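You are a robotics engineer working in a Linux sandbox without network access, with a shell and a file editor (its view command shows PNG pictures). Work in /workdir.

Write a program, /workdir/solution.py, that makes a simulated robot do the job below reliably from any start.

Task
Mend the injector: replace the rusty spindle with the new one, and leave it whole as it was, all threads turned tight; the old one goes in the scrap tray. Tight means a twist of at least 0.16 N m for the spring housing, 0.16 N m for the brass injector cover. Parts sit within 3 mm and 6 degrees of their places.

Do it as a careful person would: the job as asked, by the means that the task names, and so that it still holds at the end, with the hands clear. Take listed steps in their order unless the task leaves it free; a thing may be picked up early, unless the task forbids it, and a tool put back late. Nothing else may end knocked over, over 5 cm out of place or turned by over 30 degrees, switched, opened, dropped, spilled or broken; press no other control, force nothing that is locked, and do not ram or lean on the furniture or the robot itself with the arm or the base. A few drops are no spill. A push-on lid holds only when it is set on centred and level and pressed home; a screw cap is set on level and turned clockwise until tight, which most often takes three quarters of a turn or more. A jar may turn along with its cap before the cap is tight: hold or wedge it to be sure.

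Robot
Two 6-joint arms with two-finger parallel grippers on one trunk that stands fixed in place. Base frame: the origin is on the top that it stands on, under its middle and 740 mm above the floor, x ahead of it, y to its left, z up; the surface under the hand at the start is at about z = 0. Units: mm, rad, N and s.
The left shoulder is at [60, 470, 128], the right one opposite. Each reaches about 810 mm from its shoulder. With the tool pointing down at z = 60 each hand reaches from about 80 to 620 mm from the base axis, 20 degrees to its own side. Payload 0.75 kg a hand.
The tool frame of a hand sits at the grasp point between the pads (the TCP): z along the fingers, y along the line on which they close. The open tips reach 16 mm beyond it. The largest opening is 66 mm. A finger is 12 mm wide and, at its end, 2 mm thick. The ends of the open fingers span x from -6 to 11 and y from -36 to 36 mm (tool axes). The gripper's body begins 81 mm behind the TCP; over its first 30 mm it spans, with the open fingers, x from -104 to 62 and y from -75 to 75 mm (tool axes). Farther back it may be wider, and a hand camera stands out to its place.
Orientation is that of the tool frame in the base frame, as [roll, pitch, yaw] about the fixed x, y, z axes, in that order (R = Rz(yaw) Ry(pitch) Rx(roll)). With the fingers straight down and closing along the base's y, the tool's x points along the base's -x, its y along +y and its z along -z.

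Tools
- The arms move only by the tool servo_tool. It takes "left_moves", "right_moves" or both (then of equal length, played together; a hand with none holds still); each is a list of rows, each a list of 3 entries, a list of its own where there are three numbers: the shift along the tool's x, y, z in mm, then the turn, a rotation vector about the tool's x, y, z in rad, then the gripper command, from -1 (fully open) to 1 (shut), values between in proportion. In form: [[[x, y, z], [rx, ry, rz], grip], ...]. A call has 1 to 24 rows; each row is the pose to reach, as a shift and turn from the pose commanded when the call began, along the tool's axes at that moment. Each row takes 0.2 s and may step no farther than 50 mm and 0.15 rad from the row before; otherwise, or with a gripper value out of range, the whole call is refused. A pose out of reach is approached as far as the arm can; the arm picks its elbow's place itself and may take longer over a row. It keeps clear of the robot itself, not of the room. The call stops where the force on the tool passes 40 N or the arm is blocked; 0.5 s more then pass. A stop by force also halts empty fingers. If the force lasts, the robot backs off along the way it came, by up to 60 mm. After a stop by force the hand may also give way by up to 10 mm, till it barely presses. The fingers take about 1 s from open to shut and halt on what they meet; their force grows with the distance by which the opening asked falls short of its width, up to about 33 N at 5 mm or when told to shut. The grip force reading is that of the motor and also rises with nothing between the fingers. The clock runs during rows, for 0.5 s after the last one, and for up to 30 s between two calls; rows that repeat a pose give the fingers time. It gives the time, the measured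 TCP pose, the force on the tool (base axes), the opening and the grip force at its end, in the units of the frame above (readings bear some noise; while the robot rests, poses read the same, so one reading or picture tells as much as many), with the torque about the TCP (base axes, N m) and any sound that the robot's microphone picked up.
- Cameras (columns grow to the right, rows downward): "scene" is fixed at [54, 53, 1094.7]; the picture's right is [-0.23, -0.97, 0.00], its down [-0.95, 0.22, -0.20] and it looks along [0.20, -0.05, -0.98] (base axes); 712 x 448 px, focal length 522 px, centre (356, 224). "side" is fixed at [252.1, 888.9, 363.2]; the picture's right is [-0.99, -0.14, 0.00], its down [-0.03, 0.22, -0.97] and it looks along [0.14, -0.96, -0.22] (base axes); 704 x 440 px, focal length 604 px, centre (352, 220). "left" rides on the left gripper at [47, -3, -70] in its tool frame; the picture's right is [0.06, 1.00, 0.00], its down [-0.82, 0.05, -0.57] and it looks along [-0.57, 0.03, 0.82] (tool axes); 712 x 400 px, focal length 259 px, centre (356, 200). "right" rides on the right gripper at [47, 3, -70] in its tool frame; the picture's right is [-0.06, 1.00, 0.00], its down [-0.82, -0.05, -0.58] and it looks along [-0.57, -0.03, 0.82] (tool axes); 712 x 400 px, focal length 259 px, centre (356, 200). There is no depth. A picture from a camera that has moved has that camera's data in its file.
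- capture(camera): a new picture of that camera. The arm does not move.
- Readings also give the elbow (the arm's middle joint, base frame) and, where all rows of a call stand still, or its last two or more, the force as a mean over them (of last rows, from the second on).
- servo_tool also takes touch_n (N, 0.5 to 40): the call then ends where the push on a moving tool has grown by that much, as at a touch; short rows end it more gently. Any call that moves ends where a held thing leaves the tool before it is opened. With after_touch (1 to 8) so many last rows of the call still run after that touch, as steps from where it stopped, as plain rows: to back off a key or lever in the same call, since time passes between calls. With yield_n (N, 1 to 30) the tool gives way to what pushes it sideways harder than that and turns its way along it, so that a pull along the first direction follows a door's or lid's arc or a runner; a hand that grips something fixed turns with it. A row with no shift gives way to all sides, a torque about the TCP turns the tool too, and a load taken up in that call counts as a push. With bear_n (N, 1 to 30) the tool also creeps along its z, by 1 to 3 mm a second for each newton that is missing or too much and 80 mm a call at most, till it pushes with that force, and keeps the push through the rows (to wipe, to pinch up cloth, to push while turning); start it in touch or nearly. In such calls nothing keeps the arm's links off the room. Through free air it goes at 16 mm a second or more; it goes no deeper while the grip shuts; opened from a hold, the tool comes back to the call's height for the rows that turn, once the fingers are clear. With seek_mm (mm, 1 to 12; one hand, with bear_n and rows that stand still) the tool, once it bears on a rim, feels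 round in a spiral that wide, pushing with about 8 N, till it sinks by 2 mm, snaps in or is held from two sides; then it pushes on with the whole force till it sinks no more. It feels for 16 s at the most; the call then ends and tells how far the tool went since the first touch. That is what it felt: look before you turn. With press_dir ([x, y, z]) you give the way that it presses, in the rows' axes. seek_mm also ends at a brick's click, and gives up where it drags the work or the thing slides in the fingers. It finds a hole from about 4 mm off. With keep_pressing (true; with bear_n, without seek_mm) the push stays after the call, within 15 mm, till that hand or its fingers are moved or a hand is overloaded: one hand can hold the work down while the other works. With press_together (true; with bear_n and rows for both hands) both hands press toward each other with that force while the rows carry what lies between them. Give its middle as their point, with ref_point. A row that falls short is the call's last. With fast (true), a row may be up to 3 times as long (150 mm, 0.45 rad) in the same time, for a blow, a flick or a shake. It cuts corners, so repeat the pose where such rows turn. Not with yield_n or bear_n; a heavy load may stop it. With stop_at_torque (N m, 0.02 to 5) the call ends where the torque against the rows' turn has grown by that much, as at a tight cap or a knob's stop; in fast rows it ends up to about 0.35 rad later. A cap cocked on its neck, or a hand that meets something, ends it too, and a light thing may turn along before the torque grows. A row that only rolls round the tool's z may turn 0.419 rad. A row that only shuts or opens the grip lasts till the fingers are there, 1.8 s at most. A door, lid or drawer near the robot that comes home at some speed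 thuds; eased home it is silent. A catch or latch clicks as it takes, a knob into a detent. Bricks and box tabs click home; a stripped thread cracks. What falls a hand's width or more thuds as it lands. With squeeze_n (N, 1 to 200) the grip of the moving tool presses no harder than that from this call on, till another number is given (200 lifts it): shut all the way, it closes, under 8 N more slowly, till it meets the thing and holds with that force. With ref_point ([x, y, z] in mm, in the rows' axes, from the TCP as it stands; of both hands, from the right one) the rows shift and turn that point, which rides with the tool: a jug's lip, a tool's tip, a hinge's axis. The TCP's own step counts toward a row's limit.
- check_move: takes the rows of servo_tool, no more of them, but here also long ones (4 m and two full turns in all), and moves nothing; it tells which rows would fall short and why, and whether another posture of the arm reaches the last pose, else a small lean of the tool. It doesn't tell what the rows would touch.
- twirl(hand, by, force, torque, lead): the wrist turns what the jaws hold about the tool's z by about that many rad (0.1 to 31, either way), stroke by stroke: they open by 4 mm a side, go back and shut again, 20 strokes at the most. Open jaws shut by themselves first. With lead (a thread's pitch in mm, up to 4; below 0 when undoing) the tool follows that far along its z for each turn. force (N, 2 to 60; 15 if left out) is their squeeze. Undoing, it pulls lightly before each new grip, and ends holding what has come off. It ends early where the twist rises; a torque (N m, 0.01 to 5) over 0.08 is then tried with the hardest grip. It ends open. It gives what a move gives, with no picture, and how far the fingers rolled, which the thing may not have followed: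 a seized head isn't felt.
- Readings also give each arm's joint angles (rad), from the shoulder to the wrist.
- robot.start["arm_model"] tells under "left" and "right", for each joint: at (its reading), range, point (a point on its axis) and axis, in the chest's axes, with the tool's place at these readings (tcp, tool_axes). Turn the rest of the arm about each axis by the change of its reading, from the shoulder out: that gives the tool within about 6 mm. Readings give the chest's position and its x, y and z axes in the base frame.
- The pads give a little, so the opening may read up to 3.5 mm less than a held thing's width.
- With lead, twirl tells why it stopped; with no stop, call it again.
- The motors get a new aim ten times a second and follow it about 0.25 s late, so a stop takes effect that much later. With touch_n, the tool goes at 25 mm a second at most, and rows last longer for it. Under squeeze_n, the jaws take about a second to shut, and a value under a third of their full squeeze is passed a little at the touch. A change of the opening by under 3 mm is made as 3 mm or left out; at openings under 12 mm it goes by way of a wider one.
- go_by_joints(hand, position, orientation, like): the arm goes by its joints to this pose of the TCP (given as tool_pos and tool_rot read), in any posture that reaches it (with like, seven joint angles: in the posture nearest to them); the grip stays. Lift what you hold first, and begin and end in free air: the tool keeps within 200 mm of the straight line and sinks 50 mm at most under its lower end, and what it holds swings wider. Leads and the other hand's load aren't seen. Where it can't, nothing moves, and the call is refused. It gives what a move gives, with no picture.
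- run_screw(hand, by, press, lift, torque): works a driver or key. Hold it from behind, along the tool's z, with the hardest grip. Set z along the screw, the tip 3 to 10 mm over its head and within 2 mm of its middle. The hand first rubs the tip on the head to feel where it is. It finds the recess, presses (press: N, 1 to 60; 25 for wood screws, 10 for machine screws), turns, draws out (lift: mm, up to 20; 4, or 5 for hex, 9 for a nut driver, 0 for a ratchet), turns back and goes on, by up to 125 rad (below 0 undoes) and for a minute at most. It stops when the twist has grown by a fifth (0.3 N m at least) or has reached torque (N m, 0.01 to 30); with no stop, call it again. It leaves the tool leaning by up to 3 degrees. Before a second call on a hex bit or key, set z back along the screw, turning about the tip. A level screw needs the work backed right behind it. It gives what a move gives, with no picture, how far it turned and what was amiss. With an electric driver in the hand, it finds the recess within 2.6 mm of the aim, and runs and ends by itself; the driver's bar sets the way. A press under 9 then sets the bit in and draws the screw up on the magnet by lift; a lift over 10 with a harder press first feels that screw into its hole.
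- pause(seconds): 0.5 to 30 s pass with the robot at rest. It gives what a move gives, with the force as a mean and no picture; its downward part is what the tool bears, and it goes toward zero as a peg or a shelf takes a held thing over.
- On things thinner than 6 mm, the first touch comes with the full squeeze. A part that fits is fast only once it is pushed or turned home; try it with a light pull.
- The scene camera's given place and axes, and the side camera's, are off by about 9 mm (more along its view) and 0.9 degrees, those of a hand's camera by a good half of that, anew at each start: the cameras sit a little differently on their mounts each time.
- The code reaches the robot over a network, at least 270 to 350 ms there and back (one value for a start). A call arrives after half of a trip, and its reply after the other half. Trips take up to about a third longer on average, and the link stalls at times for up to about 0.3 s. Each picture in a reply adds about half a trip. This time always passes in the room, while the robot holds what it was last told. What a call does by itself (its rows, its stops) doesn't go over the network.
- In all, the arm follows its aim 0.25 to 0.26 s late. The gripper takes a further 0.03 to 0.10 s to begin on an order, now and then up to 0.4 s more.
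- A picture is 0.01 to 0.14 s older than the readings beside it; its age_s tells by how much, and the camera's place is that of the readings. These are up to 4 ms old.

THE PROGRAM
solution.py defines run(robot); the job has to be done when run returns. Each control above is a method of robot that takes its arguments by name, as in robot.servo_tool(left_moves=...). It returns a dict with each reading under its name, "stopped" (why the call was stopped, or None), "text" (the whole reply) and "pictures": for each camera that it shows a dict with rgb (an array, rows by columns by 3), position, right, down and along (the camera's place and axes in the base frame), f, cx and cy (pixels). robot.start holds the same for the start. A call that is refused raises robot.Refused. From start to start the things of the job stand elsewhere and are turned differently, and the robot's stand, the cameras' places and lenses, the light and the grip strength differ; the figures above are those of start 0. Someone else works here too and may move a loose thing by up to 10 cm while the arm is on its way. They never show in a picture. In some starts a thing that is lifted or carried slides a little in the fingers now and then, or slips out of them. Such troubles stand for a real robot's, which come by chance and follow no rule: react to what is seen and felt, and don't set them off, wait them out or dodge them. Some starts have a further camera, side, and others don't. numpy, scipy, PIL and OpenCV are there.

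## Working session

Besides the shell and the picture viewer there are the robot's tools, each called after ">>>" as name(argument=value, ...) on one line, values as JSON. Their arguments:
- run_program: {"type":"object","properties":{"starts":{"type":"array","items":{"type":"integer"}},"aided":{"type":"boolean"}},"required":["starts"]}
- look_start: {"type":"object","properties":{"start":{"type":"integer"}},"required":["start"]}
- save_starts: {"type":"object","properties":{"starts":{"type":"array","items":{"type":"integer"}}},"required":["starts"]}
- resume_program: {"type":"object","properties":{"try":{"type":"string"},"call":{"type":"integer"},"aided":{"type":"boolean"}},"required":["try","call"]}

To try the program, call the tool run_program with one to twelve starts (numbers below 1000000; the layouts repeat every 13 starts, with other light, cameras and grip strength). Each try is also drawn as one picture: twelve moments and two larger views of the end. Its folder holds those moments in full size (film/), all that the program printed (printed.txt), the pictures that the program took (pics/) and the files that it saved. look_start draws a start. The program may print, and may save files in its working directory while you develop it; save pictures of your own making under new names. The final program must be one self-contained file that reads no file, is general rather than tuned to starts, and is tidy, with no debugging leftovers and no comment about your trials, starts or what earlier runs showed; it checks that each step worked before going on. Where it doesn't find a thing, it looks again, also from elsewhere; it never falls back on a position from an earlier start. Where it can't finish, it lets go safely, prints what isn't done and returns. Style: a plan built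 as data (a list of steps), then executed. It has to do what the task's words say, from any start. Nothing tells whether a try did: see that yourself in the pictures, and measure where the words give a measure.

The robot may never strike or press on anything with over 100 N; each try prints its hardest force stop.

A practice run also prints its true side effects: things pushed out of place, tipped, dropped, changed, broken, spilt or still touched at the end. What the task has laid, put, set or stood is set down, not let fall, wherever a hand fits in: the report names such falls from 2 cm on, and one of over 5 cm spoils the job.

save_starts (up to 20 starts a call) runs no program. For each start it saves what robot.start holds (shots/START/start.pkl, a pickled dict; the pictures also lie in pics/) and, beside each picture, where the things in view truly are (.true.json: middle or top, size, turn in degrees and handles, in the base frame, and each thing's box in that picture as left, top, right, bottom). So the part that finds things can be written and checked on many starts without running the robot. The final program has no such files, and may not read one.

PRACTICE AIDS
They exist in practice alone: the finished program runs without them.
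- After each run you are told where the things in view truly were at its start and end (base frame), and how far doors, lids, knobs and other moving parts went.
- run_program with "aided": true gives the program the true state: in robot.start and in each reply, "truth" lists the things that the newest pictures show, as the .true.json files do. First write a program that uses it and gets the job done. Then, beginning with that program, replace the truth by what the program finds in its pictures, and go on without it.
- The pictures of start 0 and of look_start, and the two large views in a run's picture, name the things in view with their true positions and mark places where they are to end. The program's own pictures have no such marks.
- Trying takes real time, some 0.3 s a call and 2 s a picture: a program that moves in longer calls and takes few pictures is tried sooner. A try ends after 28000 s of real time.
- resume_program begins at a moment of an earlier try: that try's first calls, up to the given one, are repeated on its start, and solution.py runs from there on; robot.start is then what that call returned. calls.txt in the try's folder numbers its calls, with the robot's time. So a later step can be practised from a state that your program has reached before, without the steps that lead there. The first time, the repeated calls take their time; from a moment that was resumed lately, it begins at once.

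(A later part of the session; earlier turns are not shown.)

```bash
cd /workdir; ls; ls src dev runs | head -150; wc -l src/*; cat dev/build.sh
```

```text
dev
m0.png
m1.png
m2.png
pics
runs
shots
solution.py
src
src_v0
src_v1
src_v2
src_v3
src_v4
start0
t1.py
t2.py
dev:
O9_0.pkl
O9_12.pkl
O9_13.pkl
O9_6.pkl
V3.pkl
V9_0.pkl
V9_12.pkl
V9_13.pkl
V9_6.pkl
an1.py
an2.py
ba0.py
ba1.py
build.sh
drop.py
e1.py
e2.py
e3.py
e4.py
e5.py
e_tmp.py
ed.py
fitk.py
fitk2.py
k0.py
kin.py
lib0.py
log.py
mont.py
ov.py
ov2.py
probe2.pkl
probe3.py
shapes0.py
show.py
slips.py
sol.py
sum.sh
t0.py
t1.py
t10.py
t11.py
t12.py
t13.py
t14.py
t15.py
t16.py
t17.py
t2.py
t20.py
t21.py
t22.py
t23.py
t24.py
t25.py
t26.py
t27.py
t28.py
t29.py
t3.py
t30.py
t31.py
t32.py
t4.py
t5.py
t6.py
t7.py
t8.py
t9.py
x1.py
x2.py
x3.py
x4.py
x5.py
xh.py

runs:
002_start7
003_start0
004_start0
005_start0
006_start0
007_start0
008_start0
008_start1
009_start0
009_start12
009_start13
009_start6
010_start0
010_start12
011_start0
012_start1
012_start10
012_start11
012_start12
012_start2
012_start3
012_start4
012_start5
012_start6
012_start7
012_start8
012_start9
013_start0
014_start0
015_start0
016_start0
016_start3
017_start1
017_start10
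017_start11
017_start12
017_start2
017_start3
017_start4
017_start5
017_start6
017_start7
017_start8
017_start9
018_start1
018_start11
018_start12
018_start3
018_start4
018_start5
018_start6
018_start7
018_start8
019_start1
020_start1
021_start10
021_start12
021_start13
021_start14
021_start16
021_start24
021_start4
021_start6
022_start15
022_start17
022_start18
022_start19
022_start20
022_start21
022_start22
022_start23
022_start6
    5 src/05_dbg.txt
  141 src/10_base.py
  159 src/20_view.py
  120 src/25_fit.py
  241 src/30_arm.py
  151 src/40_things.py
  143 src/50_find.py
  167 src/60_space.py
  479 src/70_bench.py
  305 src/80_job.py
 1911 total
#!/bin/bash
# usage: build.sh [dev files]
cd /workdir/src
{ cat 10_base.py 05_dbg.txt; for f in [2-9]*.py; do cat $f; done; } > /workdir/dev/sol.py
{ cat /workdir/dev/sol.py; for f in "$@"; do cat /workdir/dev/$f; done; } > /workdir/solution.py
python3 -c "import ast;ast.parse(open('/workdir/solution.py').read())"
```

```bash
cd /workdir; cat src/10_base* src/05_dbg.txt src/20_view* src/25_fit*
```

```text
"""Replace the rusty spindle of the injector with the new one.

The arm first calibrates itself and its hand camera on the grain of the bench.  Every part is then
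found, measured in the hand and checked in its place by fitting its outline to hand pictures.
Units are mm, rad, N and s; the bench top is z = 0.
"""
import itertools
from dataclasses import dataclass, replace
from functools import cached_property, lru_cache

import cv2
import numpy as np
from scipy.optimize import least_squares
from scipy.spatial import ConvexHull
from scipy.spatial.transform import Rotation


class Trouble(Exception):
    """A step did not work out; the message tells why."""


# ---------------------------------------------------------------- geometry

EX, EY, EZ = np.eye(3)
DOWN = np.diag([-1.0, 1.0, -1.0])


def turn(vector):
    return Rotation.from_rotvec(vector).as_matrix()


def turn_of(matrix):
    return Rotation.from_matrix(matrix).as_rotvec()


def about_z(angle):
    c, s = np.cos(angle), np.sin(angle)
    return np.array([[c, -s, 0], [s, c, 0], [0, 0, 1.0]])


def about_y(angle):
    c, s = np.cos(angle), np.sin(angle)
    return np.array([[c, 0, s], [0, 1.0, 0], [-s, 0, c]])


def length(v):
    return np.linalg.norm(v, axis=-1)


def unit(v):
    v = np.asarray(v, float)
    return v / np.maximum(length(v), 1e-9)[..., None]


def heading(angle):
    return np.array([np.cos(angle), np.sin(angle), 0.0])


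def angle_between(a, b):
    return float(np.arctan2(length(np.cross(a, b)), a @ b))


def swing(a, b):
    """The shortest turn that takes the direction a to the direction b."""
    pivot = np.cross(a, b)
    if length(pivot) < 1e-9:
        pivot = np.cross(a, EX if abs(a[0]) < 0.9 else EY)
    return turn(unit(pivot) * angle_between(a, b))


def grid(*axes):
    return np.stack(np.meshgrid(*axes, indexing="ij"), -1).reshape(-1, len(axes)).astype(float)


def spread(half, step):
    count = int(round(half / step))
    return np.arange(-count, count + 1) * step


@dataclass
class Pose:
    """A frame: its origin p and its axes, the columns of R."""
    p: np.ndarray
    R: np.ndarray

    @property
    def axis(self):
        return self.R[:, 2]

    def __matmul__(self, other):
        return Pose(self.p + self.R @ other.p, self.R @ other.R)

    def inverse(self):
        return Pose(-self.R.T @ self.p, self.R.T)

    def outer(self, points):
        return np.asarray(points, float) @ self.R.T + self.p

    def inner(self, points):
        return (np.asarray(points, float) - self.p) @ self.R

    def moved(self, shift):
        return Pose(self.p + shift, self.R)


def standing(x, y, z=0.0, yaw=0.0):
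    return Pose(np.array([x, y, z], float), about_z(yaw))



def ring(radius, z, x=0.0, y=0.0, count=12):
    return np.array([[x, y, z] + radius * heading(2 * np.pi * k / count) for k in range(count)])


def drum(radius, low, high, x=0.0, y=0.0):
    return np.vstack([ring(radius, low, x, y), ring(radius, high, x, y)])


class Solids:
    """Convex pieces, each given by its corners."""

    def __init__(self, pieces):
        self.pieces = pieces
        faces = [np.unique(ConvexHull(corners).equations.round(4), axis=0) for corners in pieces]
        self.starts = np.cumsum([0] + [len(f) for f in faces[:-1]])
        self.faces = np.vstack(faces)

    def beyond(self, points):
        return points @ self.faces[:, :3].T + self.faces[:, 3]

    def distance(self, points):
        return np.maximum.reduceat(self.beyond(points), self.starts, -1).min(-1)

    def hide(self, points, eye):
        """Which of the points they hide from the eye."""
        near, far = self.beyond(points) + 1, self.beyond(eye) + 1
        crossing = near / np.where(np.abs(near - far) < 1e-6, 1e-6, near - far)
        enter = np.maximum.reduceat(np.where(far < near + 1e-6, crossing, 0), self.starts, -1)
        leave = np.minimum.reduceat(np.where(far < near + 1e-6, 1, crossing), self.starts, -1)
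        return (np.maximum(enter, 0) < np.minimum(leave, 1)).any(-1)

import pickle as _pickle, time as _time
np.set_printoptions(suppress=True, precision=2, linewidth=200)
_T0=_time.time()
def trace(*a):
    print(*[('%.2f'%x if isinstance(x,float) else x) for x in a], flush=True)
# ---------------------------------------------------------------- pictures

# Convex pieces of a finger as (x, y outward from its pad, z) in the tool frame.
FINGER_PIECES = (
    [(x, y, z) for xs, ys, z in (((-3, 9), (0, 2.5), 16.5), ((-33, 21), (0, 15), -42)) for x in xs for y in ys],
    [(x, y, z) for xs, ys, z in (((-20, 22), (0, 18), -38), ((-33, 29), (0, 30), -47), ((-25, 25), (0, 70), -64))
     for x in xs for y in ys])
# Edges are sought in brightness and in two colour contrasts.
EDGE_COLOURS = np.array([[0.4, 0.4, 0.2], [1.5, -1.5, 0], [0.6, 0.6, -1.2]])


def sample(image, pixels, outside=0.0):
    """The image's values at the given pixel positions (last axis: column, row)."""
    flat = np.asarray(pixels, np.float32).reshape(-1, 2)
    padded = np.zeros(((len(flat) // 1000 + 1) * 1000, 2), np.float32)
    padded[:len(flat)] = np.clip(flat, -1e4, 1e4)
    values = cv2.remap(image, padded.reshape(-1, 1000, 2), None, cv2.INTER_LINEAR,
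                       borderMode=cv2.BORDER_CONSTANT, borderValue=outside)
    return values.reshape((-1,) + image.shape[2:])[:len(flat)].reshape(pixels.shape[:-1] + image.shape[2:])


class View:
    """A picture with the pose of its camera."""

    def __init__(self, picture, camera):
        self.rgb = np.ascontiguousarray(picture["rgb"], np.uint8)
        self.camera = camera
        self.f = float(picture["f"])
        self.centre = np.array([picture["cx"], picture["cy"]], float) - 0.5
        self.clear = np.zeros(self.rgb.shape[:2], np.uint8)
        self.clear[2:-2, 2:-2] = 1
        self.arm = self.q = self.tool = None

    def project(self, points):
        local = self.camera.inner(points)
        return local[..., :2] / np.maximum(local[..., 2:], 3.0) * self.f + self.centre

    def rays(self, pixels):
        flat = (np.asarray(pixels, float) - self.centre) / self.f
        return np.concatenate([flat, np.ones(flat.shape[:-1] + (1,))], -1)

    def hide_fingers(self, width):
        for piece, side in itertools.product(FINGER_PIECES, (1, -1)):
            corners = (np.array(piece) + [0, width / 2 + 0.2, 0]) * [1, side, 1]
            pixels = np.round(self.project(self.tool.outer(corners))).astype(np.int32)
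            cv2.fillConvexPoly(self.clear, cv2.convexHull(pixels), 0)

    def plan_view(self, image, corner, size, scale, height=0.0):
        """The image laid out on a level plane; column u, row v shows the point corner + scale * (u, v)."""
        lens = np.array([[self.f, 0, self.centre[0]], [0, self.f, self.centre[1]], [0, 0, 1]])
        plane = np.c_[EX * scale, EY * scale, np.r_[corner, height] - self.camera.p]
        homography = lens @ self.camera.R.T @ plane
        flat = cv2.warpPerspective(image, homography, size, flags=cv2.INTER_LINEAR | cv2.WARP_INVERSE_MAP)
        u, v = np.arange(size[0]), np.arange(size[1])[:, None]
        flat[homography[2, 0] * u + homography[2, 1] * v + homography[2, 2] <= 1] = 0
        return flat

    def uncovered(self, solids, height):
        """Where the picture shows neither the fingers nor what the solids have above a height."""
        free = self.clear.copy()
        for corners in solids.pieces:
            upper = np.maximum(corners, [-np.inf, -np.inf, height])
            if corners[:, 2].max() > height and self.camera.inner(upper)[:, 2].min() > 5:
                cv2.fillConvexPoly(free, cv2.convexHull(np.round(self.project(upper)).astype(np.int32)), 0)
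        return free

    def tinted(self, tint, colours):
        """From 0 to 1: how far each colour differs from the bench's wood in the way of the tint."""
        redness, blueness, low, high = tint
        red, green, blue = np.moveaxis(np.log((colours + np.float32(8)) / np.float32(self.arm.wood + 8)), -1, 0)
        amount = (redness * (red - green) + blueness * (blue - green) - low) / (high - low)
        return np.clip(amount, 0, 1) * np.clip(3 * green + 4.5, 0, 1)

    @lru_cache(maxsize=22)
    def gradients(self, blur):
        """Products gx gx, gx gy, gy gy of the colour gradients, which tell how strong an edge is in any direction."""
        logs = cv2.GaussianBlur(cv2.log(self.rgb + np.float32(25)), (0, 0), blur)
        channels = cv2.transform(logs, EDGE_COLOURS * np.hypot(blur, 1.2) / 8)
        gx, gy = cv2.Sobel(channels, -1, 1, 0), cv2.Sobel(channels, -1, 0, 1)
        return cv2.merge([cv2.transform(product, np.ones((1, 3))) for product in (gx * gx, gx * gy, gy * gy)])

    def edge_strength(self, pixels, normals, blur):
        """From 0 to 1: how clearly the picture has an edge with the given normal at each position."""
        xx, xy, yy = np.moveaxis(sample(self.gradients(blur), pixels), -1, 0)
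        across = xx * normals[..., 0] ** 2 + 2 * xy * normals[..., 0] * normals[..., 1] + yy * normals[..., 1] ** 2
        strength = np.sqrt(np.maximum(across - 3 * (xx + yy - across), 0))
        return strength / (strength + 0.1)

    @cached_property
    def grain(self):
        """Distinct spots of the bench's grain: their rough places, their pixels and their descriptors."""
        scale = np.clip(self.camera.p[2] / 300, 0.7, 1.2)
        corner = self.camera.p[:2] + self.camera.axis[:2] * min(self.camera.p[2], 300) * 0.7 - 330 * scale
        grey = cv2.cvtColor(self.plan_view(self.rgb, corner, (660, 660), scale), cv2.COLOR_RGB2GRAY)
        usable = cv2.erode(self.plan_view(self.clear, corner, (660, 660), scale), np.ones((11, 11), np.uint8))
        grey = cv2.convertScaleAbs(grey, alpha=130 / max(np.median(grey[usable > 0]), 20) if usable.any() else 1)
        points, descriptors = cv2.SIFT_create(1500, contrastThreshold=0.015).detectAndCompute(grey, usable)
        places = np.array([point.pt for point in points]).reshape(-1, 2) * scale + corner
        return places, self.project(np.c_[places, np.zeros(len(places))]), descriptors


# ---------------------------------------------------------------- calibration

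def shared_grain(first, second):
    """Pixels in two views that show the same spots of the bench top."""
    (places_a, pixels_a, marks_a), (places_b, pixels_b, marks_b) = first.grain, second.grain
    none = np.zeros((0, 2)), np.zeros((0, 2))
    if min(len(places_a), len(places_b)) < 20:
        return none
    pairs = np.array([(best.queryIdx, best.trainIdx)
                      for best, runner_up in cv2.BFMatcher().knnMatch(marks_a, marks_b, k=2)
                      if best.distance < 0.75 * runner_up.distance], int).reshape(-1, 2)
    pairs = pairs[length(places_a[pairs[:, 0]] - places_b[pairs[:, 1]]) < 70]
    if len(pairs) < 15:
        return none
    a, b = pixels_a[pairs[:, 0]], pixels_b[pairs[:, 1]]
    agreeing = cv2.findHomography(a, b, cv2.RANSAC, 1.5)[1]
    if agreeing is None or agreeing.sum() < 15:
        return none
    return a[agreeing.ravel() > 0], b[agreeing.ravel() > 0]


def calibrate(arm, views):
    """Find the arm's errors that make the views agree on the bench top.  Other arms' views stay as they are."""
    View.gradients.cache_clear()
    matches = [(i, j, *shared_grain(views[i], views[j])) for i, j in itertools.combinations(range(len(views)), 2)
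               if arm in (views[i].arm, views[j].arm)]
    matches = [(i, j, a[::len(a) // 80 + 1], b[::len(a) // 80 + 1]) for i, j, a, b in matches if len(a)]
    if len(matches) < 10:
        return False
    first, second = (np.concatenate([np.full(len(match[2]), match[k]) for match in matches]) for k in (0, 1))
    rays = np.concatenate([views[i].rays(a) for i, _, a, _ in matches])
    seen = np.concatenate([views[j].rays(b)[:, :2] for _, j, _, b in matches])

    def misfit(scaled):
        cameras = [arm.camera_at(view.q, scaled * arm.ERROR_SIZES) if view.arm is arm else view.camera
                   for view in views]
        p, R = np.array([camera.p for camera in cameras]), np.array([camera.R for camera in cameras])
        out = np.einsum("nab,nb->na", R[first], rays)
        spots = p[first] - out * (p[first, 2] / out[:, 2])[:, None]
        local = np.einsum("nab,na->nb", R[second], spots - p[second])
        return np.r_[((local[:, :2] / local[:, 2:] - seen) * views[0].f / 2).ravel(), scaled]

    scaled = arm.errors / arm.ERROR_SIZES
    for tolerance in (3.0, 0.3):
        scaled = least_squares(misfit, scaled, loss="soft_l1", f_scale=tolerance, max_nfev=40).x
    typical = 2 * np.median(length(misfit(scaled)[:-len(scaled)].reshape(-1, 2)))
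    trace("calibrate", len(matches), len(rays), typical, scaled * arm.ERROR_SIZES * np.where(arm.ERROR_SIZES < 1, 1e3, 1))
    if typical > 1.2:
        return False
    arm.errors = scaled * arm.ERROR_SIZES
    arm.wood = np.median(np.vstack([sample(cv2.blur(views[j].rgb, (15, 15)), b)
                                    for _, j, _, b in matches if views[j].arm is arm]), 0)
    for view in views:
        if view.arm is arm:
            view.camera, view.tool = arm.camera_at(view.q), arm.tool_at(view.q)
    return True



# ---------------------------------------------------------------- outlines

class Shape:
    """What a thing looks like in its own frame: round drums (low z, high z, radius), circles and straight edges."""

    def __init__(self, step, drums=(), circles=(), edges=()):
        self.step = step
        self.drums = np.array(drums, float).reshape(-1, 3)
        points, tangents = [np.zeros((0, 3))], [np.zeros((0, 3))]
        for x, y, z, radius in circles:
            out = ring(1, 0, count=max(int(2 * np.pi * radius / step), 10))
            points.append([x, y, z] + radius * out)
            tangents.append(np.cross(EZ, out))
        for a, b in np.array(edges, float).reshape(-1, 2, 3):
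            points.append(np.linspace(a, b, int(length(b - a) / step) + 2))
            tangents.append(np.tile(unit(b - a), (len(points[-1]), 1)))
        self.points, self.tangents = np.vstack(points), np.vstack(tangents)

    def hides(self, points, eye):
        """Which of the points (own frame) it hides from the eye."""
        low, high, radius = self.drums.T[:, :, None]
        ray = eye - points
        rise = np.where(np.abs(ray[:, 2]) < 1e-6, 1e-6, ray[:, 2])
        ends = np.array([(low + 0.3 - points[:, 2]) / rise, (high - 0.3 - points[:, 2]) / rise])
        first, last = np.maximum(ends.min(0), 0), np.minimum(ends.max(0), 1)
        x, y = points[:, 0], points[:, 1]
        nearest = np.clip(-(x * ray[:, 0] + y * ray[:, 1]) / (length(ray[:, :2]) ** 2 + 1e-9), first, last)
        return ((first < last) & (np.hypot(x + nearest * ray[:, 0], y + nearest * ray[:, 1]) < radius - 0.3)).any(0)

    def outline(self, eye):
        """Points and tangents of the edges that an eye (own frame) sees."""
        points, tangents = [self.points], [self.tangents]
        distance, bearing = length(eye[:2]), np.arctan2(eye[1], eye[0])
        for (low, high, radius), side in itertools.product(self.drums, (1, -1)):
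            if distance > radius + 5 and high - low > 3:
                heights = np.linspace(low + 1, high - 1, int((high - low) / self.step) + 1)
                points.append(radius * heading(bearing + side * np.arccos(radius / distance)) + heights[:, None] * EZ)
                tangents.append(np.tile(EZ, (len(heights), 1)))
        points, tangents = np.vstack(points), np.vstack(tangents)
        seen = ~self.hides(points, eye)
        return points[seen], tangents[seen]


def traced(shape, pose, view, solids):
    """The outline's points that a view shows, with their pixels and the normals there."""
    points, tangents = shape.outline(pose.inner(view.camera.p))
    places = pose.outer(points)
    pixels = view.project(places)
    along = view.project(pose.outer(points + 0.5 * tangents)) - pixels
    seen = (sample(view.clear, pixels) > 0) & (view.camera.inner(places)[:, 2] > 20)
    seen[seen] = ~solids.hide(places[seen], view.camera.p)
    return points[seen], pixels[seen], unit(along[seen])[:, ::-1] * [1, -1]


@dataclass
class Fit:
    pose: Pose
    support: float
    extent: int

    @property
    def evidence(self):
        return self.support * self.extent / (self.extent + 40)


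def fit_outline(shape, pose, views, solids, frame, freedom, rounds=7):
    """Move a shape from a first guess to where its outline lies on the views' edges.

    freedom is the expected error of the guess, as shifts along and turns about the axes of frame."""
    free = np.flatnonzero(freedom)
    sizes = np.array(freedom, float)[free]
    local = frame.inverse() @ pose

    def posed(scaled):
        change = np.zeros(6)
        change[free] = scaled * sizes
        return frame @ Pose(change[:3], turn(change[3:])) @ local

    def measure(scaled, offsets, blur):
        """For each outline point, how the freedoms move it along its normal, and the edges along that normal."""
        now, nudged = posed(scaled), [posed(scaled + 0.01 * e) for e in np.eye(len(free))]
        slopes, strengths = [], []
        for view in views:
            points, pixels, normals = traced(shape, now, view, solids)
            slopes.append(np.array([((view.project(other.outer(points)) - pixels) * normals).sum(1) / 0.01
                                    for other in nudged]).T)
            across = pixels[:, None] + offsets[:, None] * normals[:, None]
            strengths.append(view.edge_strength(across, normals[:, None], blur))
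        return np.vstack(slopes), np.vstack(strengths)

    scaled = np.zeros(len(free))
    slopes = measure(scaled, np.zeros(1), 0.8)[0]
    if len(slopes) < 12:
        return Fit(pose, 0.0, len(slopes))
    sway = np.sqrt((slopes ** 2).mean(0))
    gap = 1.0
    while np.prod(2 * np.round(2.2 * sway / gap) + 1) > 6000:
        gap *= 1.2
    trials = grid(*[spread(2.2, gap / max(s, 1e-6)) for s in sway])
    reach = np.ceil(min(np.abs(slopes).sum(1).max() * 2.5, 90)) + 1
    slopes, strengths = measure(scaled, spread(reach, 1), 0.8 if gap < 2 else 2.0)
    keep = np.arange(0, len(slopes), len(slopes) // 500 + 1)
    columns = np.clip(np.round(trials @ slopes[keep].T) + reach, 0, 2 * reach).astype(int)
    scaled = trials[np.argmax(strengths[keep, columns].mean(1) - 0.004 * (trials ** 2).sum(1))]
    offsets = spread(5, 0.5)
    for slack in np.maximum(np.geomspace(2.0, 0.5, rounds), 0.7):
        slopes, strengths = measure(scaled, offsets, 0.8)
        if len(slopes) < 12:
            return Fit(pose, 0.0, len(slopes))
        before, middle, after = strengths[:, :-2], strengths[:, 1:-1], strengths[:, 2:]
        peaks = middle * (middle > before) * (middle >= after)
        places = offsets[1:-1] + 0.25 * (after - before) / np.maximum(2 * middle - before - after, 1e-6) * (peaks > 0)
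        weights = peaks ** 2 * np.exp(-0.5 * (places / slack) ** 2)
        weights /= weights.sum(1, keepdims=True) + 0.04
        trust = min(1.0, 150 / len(slopes))
        normal = trust * (slopes.T * weights.sum(1)) @ slopes + np.eye(len(free))
        scaled = scaled + np.linalg.solve(normal, trust * slopes.T @ (weights * places).sum(1) - scaled)
    return Fit(posed(scaled), float(weights.sum(1).mean()), len(slopes))
```

```bash
cd /workdir; cat src/30_arm* src/40_things*
```

```text
# ---------------------------------------------------------------- the arm

UPPER_ARM = np.array([59.55, 0.0, 300.0])
FOREARM = 300.0
HAND = 199.75
JOINT_LOW = np.array([-1.334, -1.7, 0.45, -2.9, 0.3, -2.98])
JOINT_HIGH = np.array([1.334, 1.17, 3.0, 2.9, 2.13, 2.98])
LEEWAY = np.array([0.002] + [0.06] * 5)  # how far a command may pass these limits
# How far a joint's command is ahead of the joint while it slides backward or forward.
LAG_BACK = np.array([-2.0, -24.0, -6.5, -3.0, -4.0, -3.0]) * 1e-3
LAG_FORTH = np.array([2.0, 3.0, 6.5, 3.0, 4.0, 3.0]) * 1e-3
FULL_OPENING = 66.0


def arm_frames(q):
    """Elbow, wrist and tool pose for the joint angles q, seen from the shoulder."""
    R = about_z(q[0]) @ about_y(q[1])
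    elbow = R @ UPPER_ARM
    R = R @ about_y(q[2])
    wrist = elbow + R[:, 2] * FOREARM
    R = R @ about_z(q[3]) @ about_y(q[4]) @ about_z(q[5])
    return elbow, wrist, Pose(wrist + R[:, 2] * HAND, R)


def joints_for(tool):
    """Joint angles (elbow up, wrist bent forward) for a tool pose seen from the shoulder."""
    wrist = tool.p - tool.axis * HAND
    upper, crook = length(UPPER_ARM), np.arctan2(UPPER_ARM[0], UPPER_ARM[2])
    cosine = np.clip((wrist @ wrist - upper ** 2 - FOREARM ** 2) / (2 * upper * FOREARM), -1, 1)
    bend = np.arccos(cosine)
    waist = np.arctan2(wrist[1], wrist[0])
    shoulder = (np.arctan2(np.hypot(*wrist[:2]), wrist[2]) - crook
                - np.arctan2(FOREARM * np.sin(bend), upper + FOREARM * cosine))
    M = (about_z(waist) @ about_y(shoulder + bend + crook)).T @ tool.R
    return np.array([waist, shoulder, bend + crook, np.arctan2(M[1, 2], M[0, 2]),
                     np.arccos(np.clip(M[2, 2], -1, 1)), np.arctan2(M[2, 1], -M[2, 0])])


def within_limits(q):
    return bool(np.all((q > JOINT_LOW) & (q < JOINT_HIGH)))


def picture_pose(picture):
    axes = np.array([picture["right"], picture["down"], picture["along"]], float).T
    return Pose(np.array(picture["position"], float), Rotation.from_matrix(axes).as_matrix())


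class Arm:
    """One arm.  Poses given to it and taken from it are true ones, as far as it is calibrated."""

    # Expected size of the errors: joint zeros, camera turn, camera shift, base lean, base shift.
    ERROR_SIZES = np.array([0.02] + [0.04] * 4 + [0.02] + [0.01] * 3 + [7.0] * 3 + [0.003] * 2 + [30.0] * 2)
    TIP = (3, 0, 16)

    def __init__(self, robot, side):
        self.robot, self.side = robot, side
        self.shoulder = np.array(robot.start["chest position"]) + robot.start["arm_model"][side]["point"][1]
        self.errors = np.zeros(len(self.ERROR_SIZES))
        self.wood = None
        self.lag = np.zeros(6)
        self.opening = FULL_OPENING
        self.read(robot.start)
        self.mount = self.read_tool().inverse() @ picture_pose(robot.start["pictures"][side])
        self.shunned = []

    # -- where it is

    def read(self, reply):
        self.reply = reply
        self.q = joints_for(self.read_tool().moved(-self.shoulder))
        self.width = float(reply[self.side + "_grip_width"])

    def read_tool(self):
        return Pose(np.array(self.reply[self.side + "_tool_pos"], float),
                    Rotation.from_euler("xyz", self.reply[self.side + "_tool_rot"]).as_matrix())

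    def base(self, errors=None):
        errors = self.errors if errors is None else errors
        return Pose(self.shoulder + [errors[14], errors[15], 0], turn([errors[12], errors[13], 0]))

    def tool_at(self, q, errors=None):
        errors = self.errors if errors is None else errors
        return self.base(errors) @ arm_frames(q + errors[:6])[2]

    def camera_at(self, q, errors=None):
        errors = self.errors if errors is None else errors
        return self.tool_at(q, errors) @ Pose(self.mount.p + errors[9:12], turn(errors[6:9]) @ self.mount.R)

    @property
    def tool(self):
        return self.tool_at(self.q)

    def joints(self, tool):
        return joints_for(self.base().inverse() @ tool) - self.errors[:6]

    def faces(self, point):
        """Whether a point is roughly within its sweep."""
        x, y, _ = point - self.shoulder
        return np.hypot(x, y) < 750 and abs(np.arctan2(y, x)) < JOINT_HIGH[0] + 0.35

    def posture(self, q):
        """The tool pose for joint angles of the left arm; the right arm mirrors them."""
        return self.tool_at(q * np.sign(self.shoulder[1]) ** np.array([1, 0, 0, 1, 0, 1]))

    def twist(self):
        """The torque read about the tool's z."""
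        return float(np.array(self.reply[self.side + "_wrist_torque"]) @ self.tool.axis)

    def look(self):
        picture = self.robot.capture(camera=self.side)["pictures"][self.side]
        q = joints_for((picture_pose(picture) @ self.mount.inverse()).moved(-self.shoulder))
        view = View(picture, self.camera_at(q))
        view.arm, view.q, view.tool = self, q, self.tool_at(q)
        view.hide_fingers(self.width)
        return view

    # -- moving

    def send(self, aims, free=True, **options):
        """Command a run of joint angles.  In free air the lag is known to stay within its band."""
        start = self.q + self.lag
        origin = arm_frames(start)[2].inverse()
        grip = float(np.clip(1 - 2 * self.opening / FULL_OPENING, -1, 1))
        aims = np.clip(aims, JOINT_LOW - LEEWAY, JOINT_HIGH + LEEWAY)
        poses = [origin @ arm_frames(aim)[2] for aim in aims]
        turns = [turn_of(pose.R) for pose in poses]
        rows = [[pose.p.tolist(), vector.tolist(), grip] for pose, vector in zip(poses, turns)]
        self.read(self.robot.servo_tool(**{self.side + "_moves": rows}, **options))
        stopped = self.reply["stopped"]
        self.lag = aims[-1] - self.q
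        if stopped:
            self.lag = np.zeros(6)
        elif free:
            self.lag = np.clip(self.lag, LAG_BACK, LAG_FORTH)
        return stopped

    def follow(self, path, pace, free=True, **options):
        """Run along a path of joint angles at up to pace mm a row, leading each joint by its friction."""
        path = np.vstack([self.q, path])
        poses = [arm_frames(q)[2] for q in path]
        gaps = [max(length(b.p - a.p), 300 * length(turn_of(a.R.T @ b.R)), 1e-6)
                for a, b in zip(poses, poses[1:])]
        way = np.r_[0, np.cumsum(gaps)]
        count = int(np.ceil(way[-1] / pace))
        marks = np.arange(1, count + 1) * way[-1] / count
        if count > 2:
            marks = np.r_[marks[0] / 3, marks[:-1], way[-1] - marks[0] / 3, way[-1]]
        points = np.array([np.interp(marks, way, column) for column in path.T]).T
        for chunk in np.array_split(points, -(-len(points) // 24)):
            lag, last, aims = self.lag, self.q, []
            moving = np.abs(chunk - self.q).max(0) > 4e-4
            for q in chunk:
                ahead = np.where(q > last, LAG_FORTH, LAG_BACK)
                lag = np.where(moving, lag + np.clip(400 * np.abs(q - last), 0, 1) * (ahead - lag), lag)
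                aims.append(q + lag)
                last = q
            stopped = self.send(self.thinned(aims), free, **options)
            if stopped and "as was asked" in stopped:
                return
            if stopped:
                raise Trouble(f"the {self.side} arm was stopped: {stopped}")
            if free and length(arm_frames(self.q)[2].p - arm_frames(last)[2].p) > 30:
                raise Trouble(f"the {self.side} arm fell short")

    def thinned(self, aims):
        """The aims, with a halfway point before the first if that is too long a step."""
        step = arm_frames(self.q + self.lag)[2].inverse() @ arm_frames(aims[0])[2]
        if len(aims) < 24 and (length(step.p) > 40 or length(turn_of(step.R)) > 0.12):
            return [(self.q + self.lag + aims[0]) / 2] + aims
        return aims

    def line(self, start, goal):
        """Joint angles along the straight line between two tool poses."""
        vector = turn_of(goal.R @ start.R.T)
        count = int(max(length(goal.p - start.p) / 12, length(vector) / 0.08)) + 1
        return np.array([self.joints(Pose(start.p + (goal.p - start.p) * k, turn(vector * k) @ start.R))
                         for k in np.arange(1, count + 1) / count])

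    def glide(self, goal, pace=12, free=True, **options):
        path = self.line(self.tool, goal)
        if np.abs(np.diff(np.vstack([self.q, path]), axis=0)).max() > 0.5:
            raise Trouble(f"the {self.side} arm cannot go straight there")
        self.follow(path, pace, free, **options)

    def settle(self, goal, point=(0, 0, 16), across=0.6, along=1.2, lean=0.015, tries=7):
        """Nudge single joints till a point of the tool (in its frame) is where the goal pose has it."""
        target = goal.outer(point)
        scale = np.array([across, across, along, lean, lean, 0.05])

        def miss(q):
            tool = self.tool_at(q)
            return np.r_[target - tool.outer(point), turn_of(goal.R @ tool.R.T)] / scale

        for _ in range(tries):
            error = miss(self.q)
            if length(error[:2]) < 1 and np.abs(error[2:]).max() < 1:
                return
            effect = np.array([error - miss(self.q + 1e-3 * e) for e in np.eye(6)]).T / 1e-3
            options = []
            for chosen in itertools.product([False, True], repeat=6):
                chosen = np.array(chosen)
                if chosen.any():
                    step = np.zeros(6)
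                    step[chosen] = np.linalg.lstsq(effect[:, chosen], error, rcond=None)[0]
                    slack = np.where(step > 0, LAG_FORTH, LAG_BACK) - self.lag
                    scatter = chosen * (1.2e-3 + 0.1 * np.abs(slack)) * length(effect.T)
                    options.append((np.sum((error - effect @ step) ** 2) + np.sum(scatter ** 2),
                                    step + chosen * slack))
            change = min(options, key=lambda option: option[0])[1]
            count = int(np.abs(change).max() / 0.03) + 2
            if count > 12:
                raise Trouble(f"the {self.side} hand is too far from its place")
            if self.send([self.q + self.lag + change * (k + 1) / count for k in range(count)]):
                raise Trouble(f"the {self.side} arm was stopped: {self.reply['stopped']}")

    def lower(self, goal, pace):
        """Go down to a pose at which the load comes to rest, and on while the joints' friction holds the hand up."""
        beyond = 3.0
        for again in range(3):
            before = self.tool.p[2]
            self.glide(goal.moved(-beyond * EZ), pace, free=False, touch_n=20)
            short = self.tool.p[2] - goal.p[2]
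            if short < 1.5 or again and before - self.tool.p[2] < 0.7:
                break
            beyond += min(short, 8)

    def relax(self):
        """Stop pressing on whatever the hand touches."""
        self.send([self.q + (LAG_BACK + LAG_FORTH) / 4] * 2, free=False)

    def grip(self, opening):
        self.opening = min(opening, FULL_OPENING)
        self.send([self.q + self.lag] * 2, free=False)

    def roll(self, angle, step=0.3, **options):
        """Turn the last joint alone to an angle; tells why it stopped short, if it did."""
        start = self.q + self.lag
        count = min(int(abs(angle - start[5]) / step) + 1, 24)
        return self.send(np.linspace(start, np.r_[start[:5], angle], count + 1)[1:], free=False, **options)



# ---------------------------------------------------------------- the things

PLAY, TIGHT_PLAY = 14.0, 7.0  # how much wider than a part the fingers open

# Tints: weights of redness and blueness against the bench's wood, and the range over which the tint sets in.
PALE, LIGHT_WOOD, BLUE = (-1, 1, 0.3, 0.48), (-1, 1, 0.2, 0.34), (-1, 1, 0.75, 1.0)
RED, RUST, BRASS, BRONZE = (1, 0, 0.3, 0.45), (1, 0, 0.08, 0.22), (0, -1, 0.1, 0.35), (1, -1, 0.1, 0.3)


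def rectangle(a, b, z, cut):
    """The four edges of a level rectangle with half sides a and b, without its corners."""
    return ([((cut - a, side * b, z), (a - cut, side * b, z)) for side in (1, -1)]
            + [((side * a, cut - b, z), (side * a, b - cut, z)) for side in (1, -1)])


def yawed(pose, count, span=2 * np.pi):
    return [standing(0, 0, yaw=span * k / count) @ pose for k in range(count)]


@dataclass(eq=False)
class Thing:
    """Its outline, its convex pieces, the points (core) that show its tint, and the ways it rests at the origin."""
    name: str
    shape: Shape
    pieces: list
    tint: tuple
    core: np.ndarray
    rests: list
    cell: float
    height: float

    def middle(self, pose):
        return pose.outer([0, 0, self.height / 2])


@dataclass(eq=False)
class Grip:
    """A way to hold a part: its pose and the point between the pads in the tool frame, its width there, the
    fingers' opening round it, and how ill it is liked."""
    hold: Pose
    pad: np.ndarray
    width: float
    opening: float
    handicap: float


class Part(Thing):
    """A round part of the injector, with its foot at the origin.

    seat is the foot's height when the part is in place and mouth the height where it starts to go on.  It is
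    taken with one of the points pads of the tool at one of the heights holds, best the first.  It lies with its
    middle at the height lying[0], tipped by the angle lying[1].  If threaded, it is knurled between two heights."""

    def __init__(self, name, drums, rims, tint, seat, mouth, pads, holds, lying, knurl=()):
        height, widest = max(z for z, _ in rims), max(radius for _, _, radius in drums)
        core = [[0, 0, z] for low, high, _ in drums for z in np.linspace(low, high, 3)]
        core += [point for low, high, radius in drums if radius > 6
                 for point in ring(0.75 * radius, (low + high) / 2, count=5)]
        tipped = about_y(-lying[1])
        super().__init__(name, Shape(widest / 11, drums, [(0, 0, z, radius) for z, radius in rims]),
                         [drum(radius, low, high) for low, high, radius in drums], tint, np.array(core),
                         [standing(0, 0)] + yawed(Pose(lying[0] * EZ - tipped[:, 2] * height / 2, tipped), 24),
                         max(2.5, widest / 4.5), height)
        self.seat, self.mouth, self.pads, self.holds = seat, mouth, pads, holds
        self.threaded, self.plain_ring, self.stands_firm = bool(knurl), len(drums) == 1, drums[0][2] > widest / 2
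        self.knurl = np.array([ring(widest, z, count=180) for z in np.linspace(*knurl, 6)]) if knurl else None
        self.leanings = [pose for tip in (1.1, 2.2) for pose in yawed(self.resting(np.zeros(3), about_y(tip)), 8)]
        ways = itertools.product(spread(2.55, 0.15), (PLAY, TIGHT_PLAY), pads, holds + (None,) * self.plain_ring)
        self.grips = sorted(itertools.starmap(self.grip, ways), key=lambda grip: grip.handicap)

    def diameter(self, z):
        return 2 * max(radius for low, high, radius in self.shape.drums if low <= z <= high)

    def skin(self):
        """Points all over it."""
        return np.vstack([ring(share * radius, z, count=count) for low, high, radius in self.shape.drums
                          for z in np.linspace(low, high, 4) for share, count in ((0, 1), (1, 8))])

    def grip(self, slant, play, pad, height):
        """The grip at a height, with the part's axis slanting from the fingers; without a height, by its ends."""
        R, handicap = DOWN @ about_y(-slant), 1.5 * (PLAY - play) + 8 * self.pads.index(pad)
        if height is None:
            R, height, width = R @ about_y(np.pi / 2) @ turn(EX * np.pi / 2), self.height / 2, self.height
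            handicap += 12 + abs(slant)
        else:
            width, lever = self.diameter(height), self.threaded * abs((height - self.height / 2) * np.sin(slant))
            end_on, foot_unseen = np.exp(-((slant - 0.55) / 0.33) ** 2), max(-slant - 0.9, 0)
            handicap += 2 * self.holds.index(height) + 4 * abs(slant) + 4 * end_on + 5 * foot_unseen + 0.5 * lever
        return Grip(Pose(pad - R[:, 2] * height, R), np.array(pad), width, min(width + play, FULL_OPENING), handicap)

    def flipped(self, pose):
        return pose @ Pose(self.height * EZ, DOWN)

    def resting(self, place, R):
        """Its pose with the axes R when it touches the level of a place, with its middle over the place."""
        lowest = (np.vstack(self.pieces) @ R[2]).min()
        return Pose(np.r_[place[:2] - R[:2, 2] * self.height / 2, place[2] - lowest], R)


STAND = Thing(
    "injector",
    Shape(2.5, [(61, 72, 23.6), (74, 82, 20.1), (84, 90.5, 13.8)],
          [(0, 0, 93.8, 5.6), (0, 0, 90.4, 3.3), (0, 0, 92.4, 13.7), (0, 0, 82, 20), (0, 0, 73.5, 20.2)]
          + [(x, 0, 66, 7) for x in (-42, 42)] + [(x, y, 14, 5.4) for x in (-62, 62) for y in (-37, 37)],
          rectangle(70, 44.6, 10, 4) + rectangle(56, 23.1, 61, 17)),
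    [grid((-70, 70), (-45, 45), (0, 14)), grid((-56, 56), (-23, 23), (0, 66)), grid((-9, 9), (-50, 50), (52, 70)),
     drum(23.6, 60, 73), drum(20, 70, 84), drum(13.8, 80, 94)],
    RUST, grid((-50, -20, 20, 50), (-37, 37), [10]), yawed(standing(0, 0), 24, np.pi), 4.0, 94)
TRAY = Thing(
    "scrap tray", Shape(3, edges=rectangle(64.5, 49.5, 24.2, 10)),
    [grid((x - 3, x + 3), (-50, 50), (0, 28)) for x in (-62, 62)]
    + [grid((-65, 65), (y - 3, y + 3), (0, 28)) for y in (-47, 47)] + [grid((-65, 65), (-50, 50), (0, 4))],
    RED, grid((-52, 0, 52), (-37, 0, 37), [15]), yawed(standing(0, 0), 24, np.pi), 4.0, 28)
BLOCK = Thing(
    "spindle block", Shape(3, circles=[(x, 0, 30, 4) for x in (-25, 25)], edges=rectangle(55, 25, 29.5, 3)),
    [grid((-55, 55), (-25, 25), (0, 30))],
    LIGHT_WOOD, grid((-48, -12, 12, 48), (-18, 18), [30]), yawed(standing(0, 0), 24, np.pi), 4.0, 30)
LEAFLET = Thing(
    "leaflet",
    Shape(8, edges=[((-210, y, z), (210, y, z)) for y, z in ((-96, 4), (57, 265))]
          + [((x, -96, 4), (x, 57, 265)) for x in (-210, 210)]),
    [np.array([(x, y, z) for x in (-210, 210) for y, z in ((-98, 0), (55, 266), (62, 266), (97, 0))])],
    PALE, np.array([(x, -96 + 153 * k, 265 * k) for x in (-195, -100, 0, 100, 195) for k in (0.06, 0.35, 0.65, 0.94)]),
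    yawed(standing(0, 0), 90), 8.0, 265)
TRAY_FLOOR = 4.0
# Places on the tray's floor and on the stand's plate where a part can come to rest.
LEDGES = {TRAY: grid(spread(48, 3), spread(33, 3), [TRAY_FLOOR]), STAND: grid(spread(66, 3), spread(42, 3), [10])}
THREAD_LENGTH, THREAD_TURNS = 5.0, 3.0

WIDE_PAD, TIP_PAD = (0, 0, 3), (3, 0, 11.5)
COVER = Part("brass injector cover", [(1, 56, 23.9), (56, 77, 24.2)], [(1, 21), (1, 23.9), (77, 24), (80, 21.7)],
             BRASS, 74, 148, (WIDE_PAD, TIP_PAD), (61, 46, 28), (24, np.pi / 2), knurl=(59, 75))
HOUSING = Part("spring housing", [(1.5, 61, 18.1), (61, 64, 15.6)], [(1.5, 15), (1.5, 18), (61, 18.2), (64, 15.6)],
               PALE, 84, 141, (WIDE_PAD, TIP_PAD), (47, 36, 22), (18, np.pi / 2), knurl=(49, 60))
COLLAR = Part("bronze spring collar", [(0.8, 9.4, 10.6)], [(1, 5.4), (0.8, 10.5), (10, 10.6), (9.2, 5.4)],
              BRONZE, 130, 139, (TIP_PAD,), (7.5, 5.5), (10.6, np.pi / 2))
SPRING = Part("blue pressure spring", [(1.6, 22.8, 9.7)], [(1.8, 6.1), (1.6, 9.6), (23.4, 9.7), (22.6, 6.1)],
              BLUE, 105, 139, (TIP_PAD,), (12.5,), (9.7, np.pi / 2))
RUSTY_SPINDLE, NEW_SPINDLE = (
    Part(name, [(1, 30, 3), (30.5, 40.5, 10), (40.5, 73, 4.9)],
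         [(1, 2.8), (30.5, 10), (40.5, 10), (41, 4.9), (73, 4.9), (75, 3.3)],
         tint, 64, 94, (TIP_PAD,), (54, 62, 69, 37, 20, 8), (10.4, 1.728))
    for name, tint in (("rusty spindle", RUST), ("new spindle", PALE)))

INJECTOR_PARTS = (RUSTY_SPINDLE, SPRING, COLLAR, HOUSING, COVER)

# The robot's own trunk and arm bases.
ROBOT_PIECES = [drum(72, 0, 60), drum(60, 60, 120), np.vstack([ring(50, 120), ring(50, 640, x=-200)])] + [
    piece for y in (470, -470) for piece in (drum(120, 0, 25, 60, y), drum(70, 0, 170, 60, y))]
```

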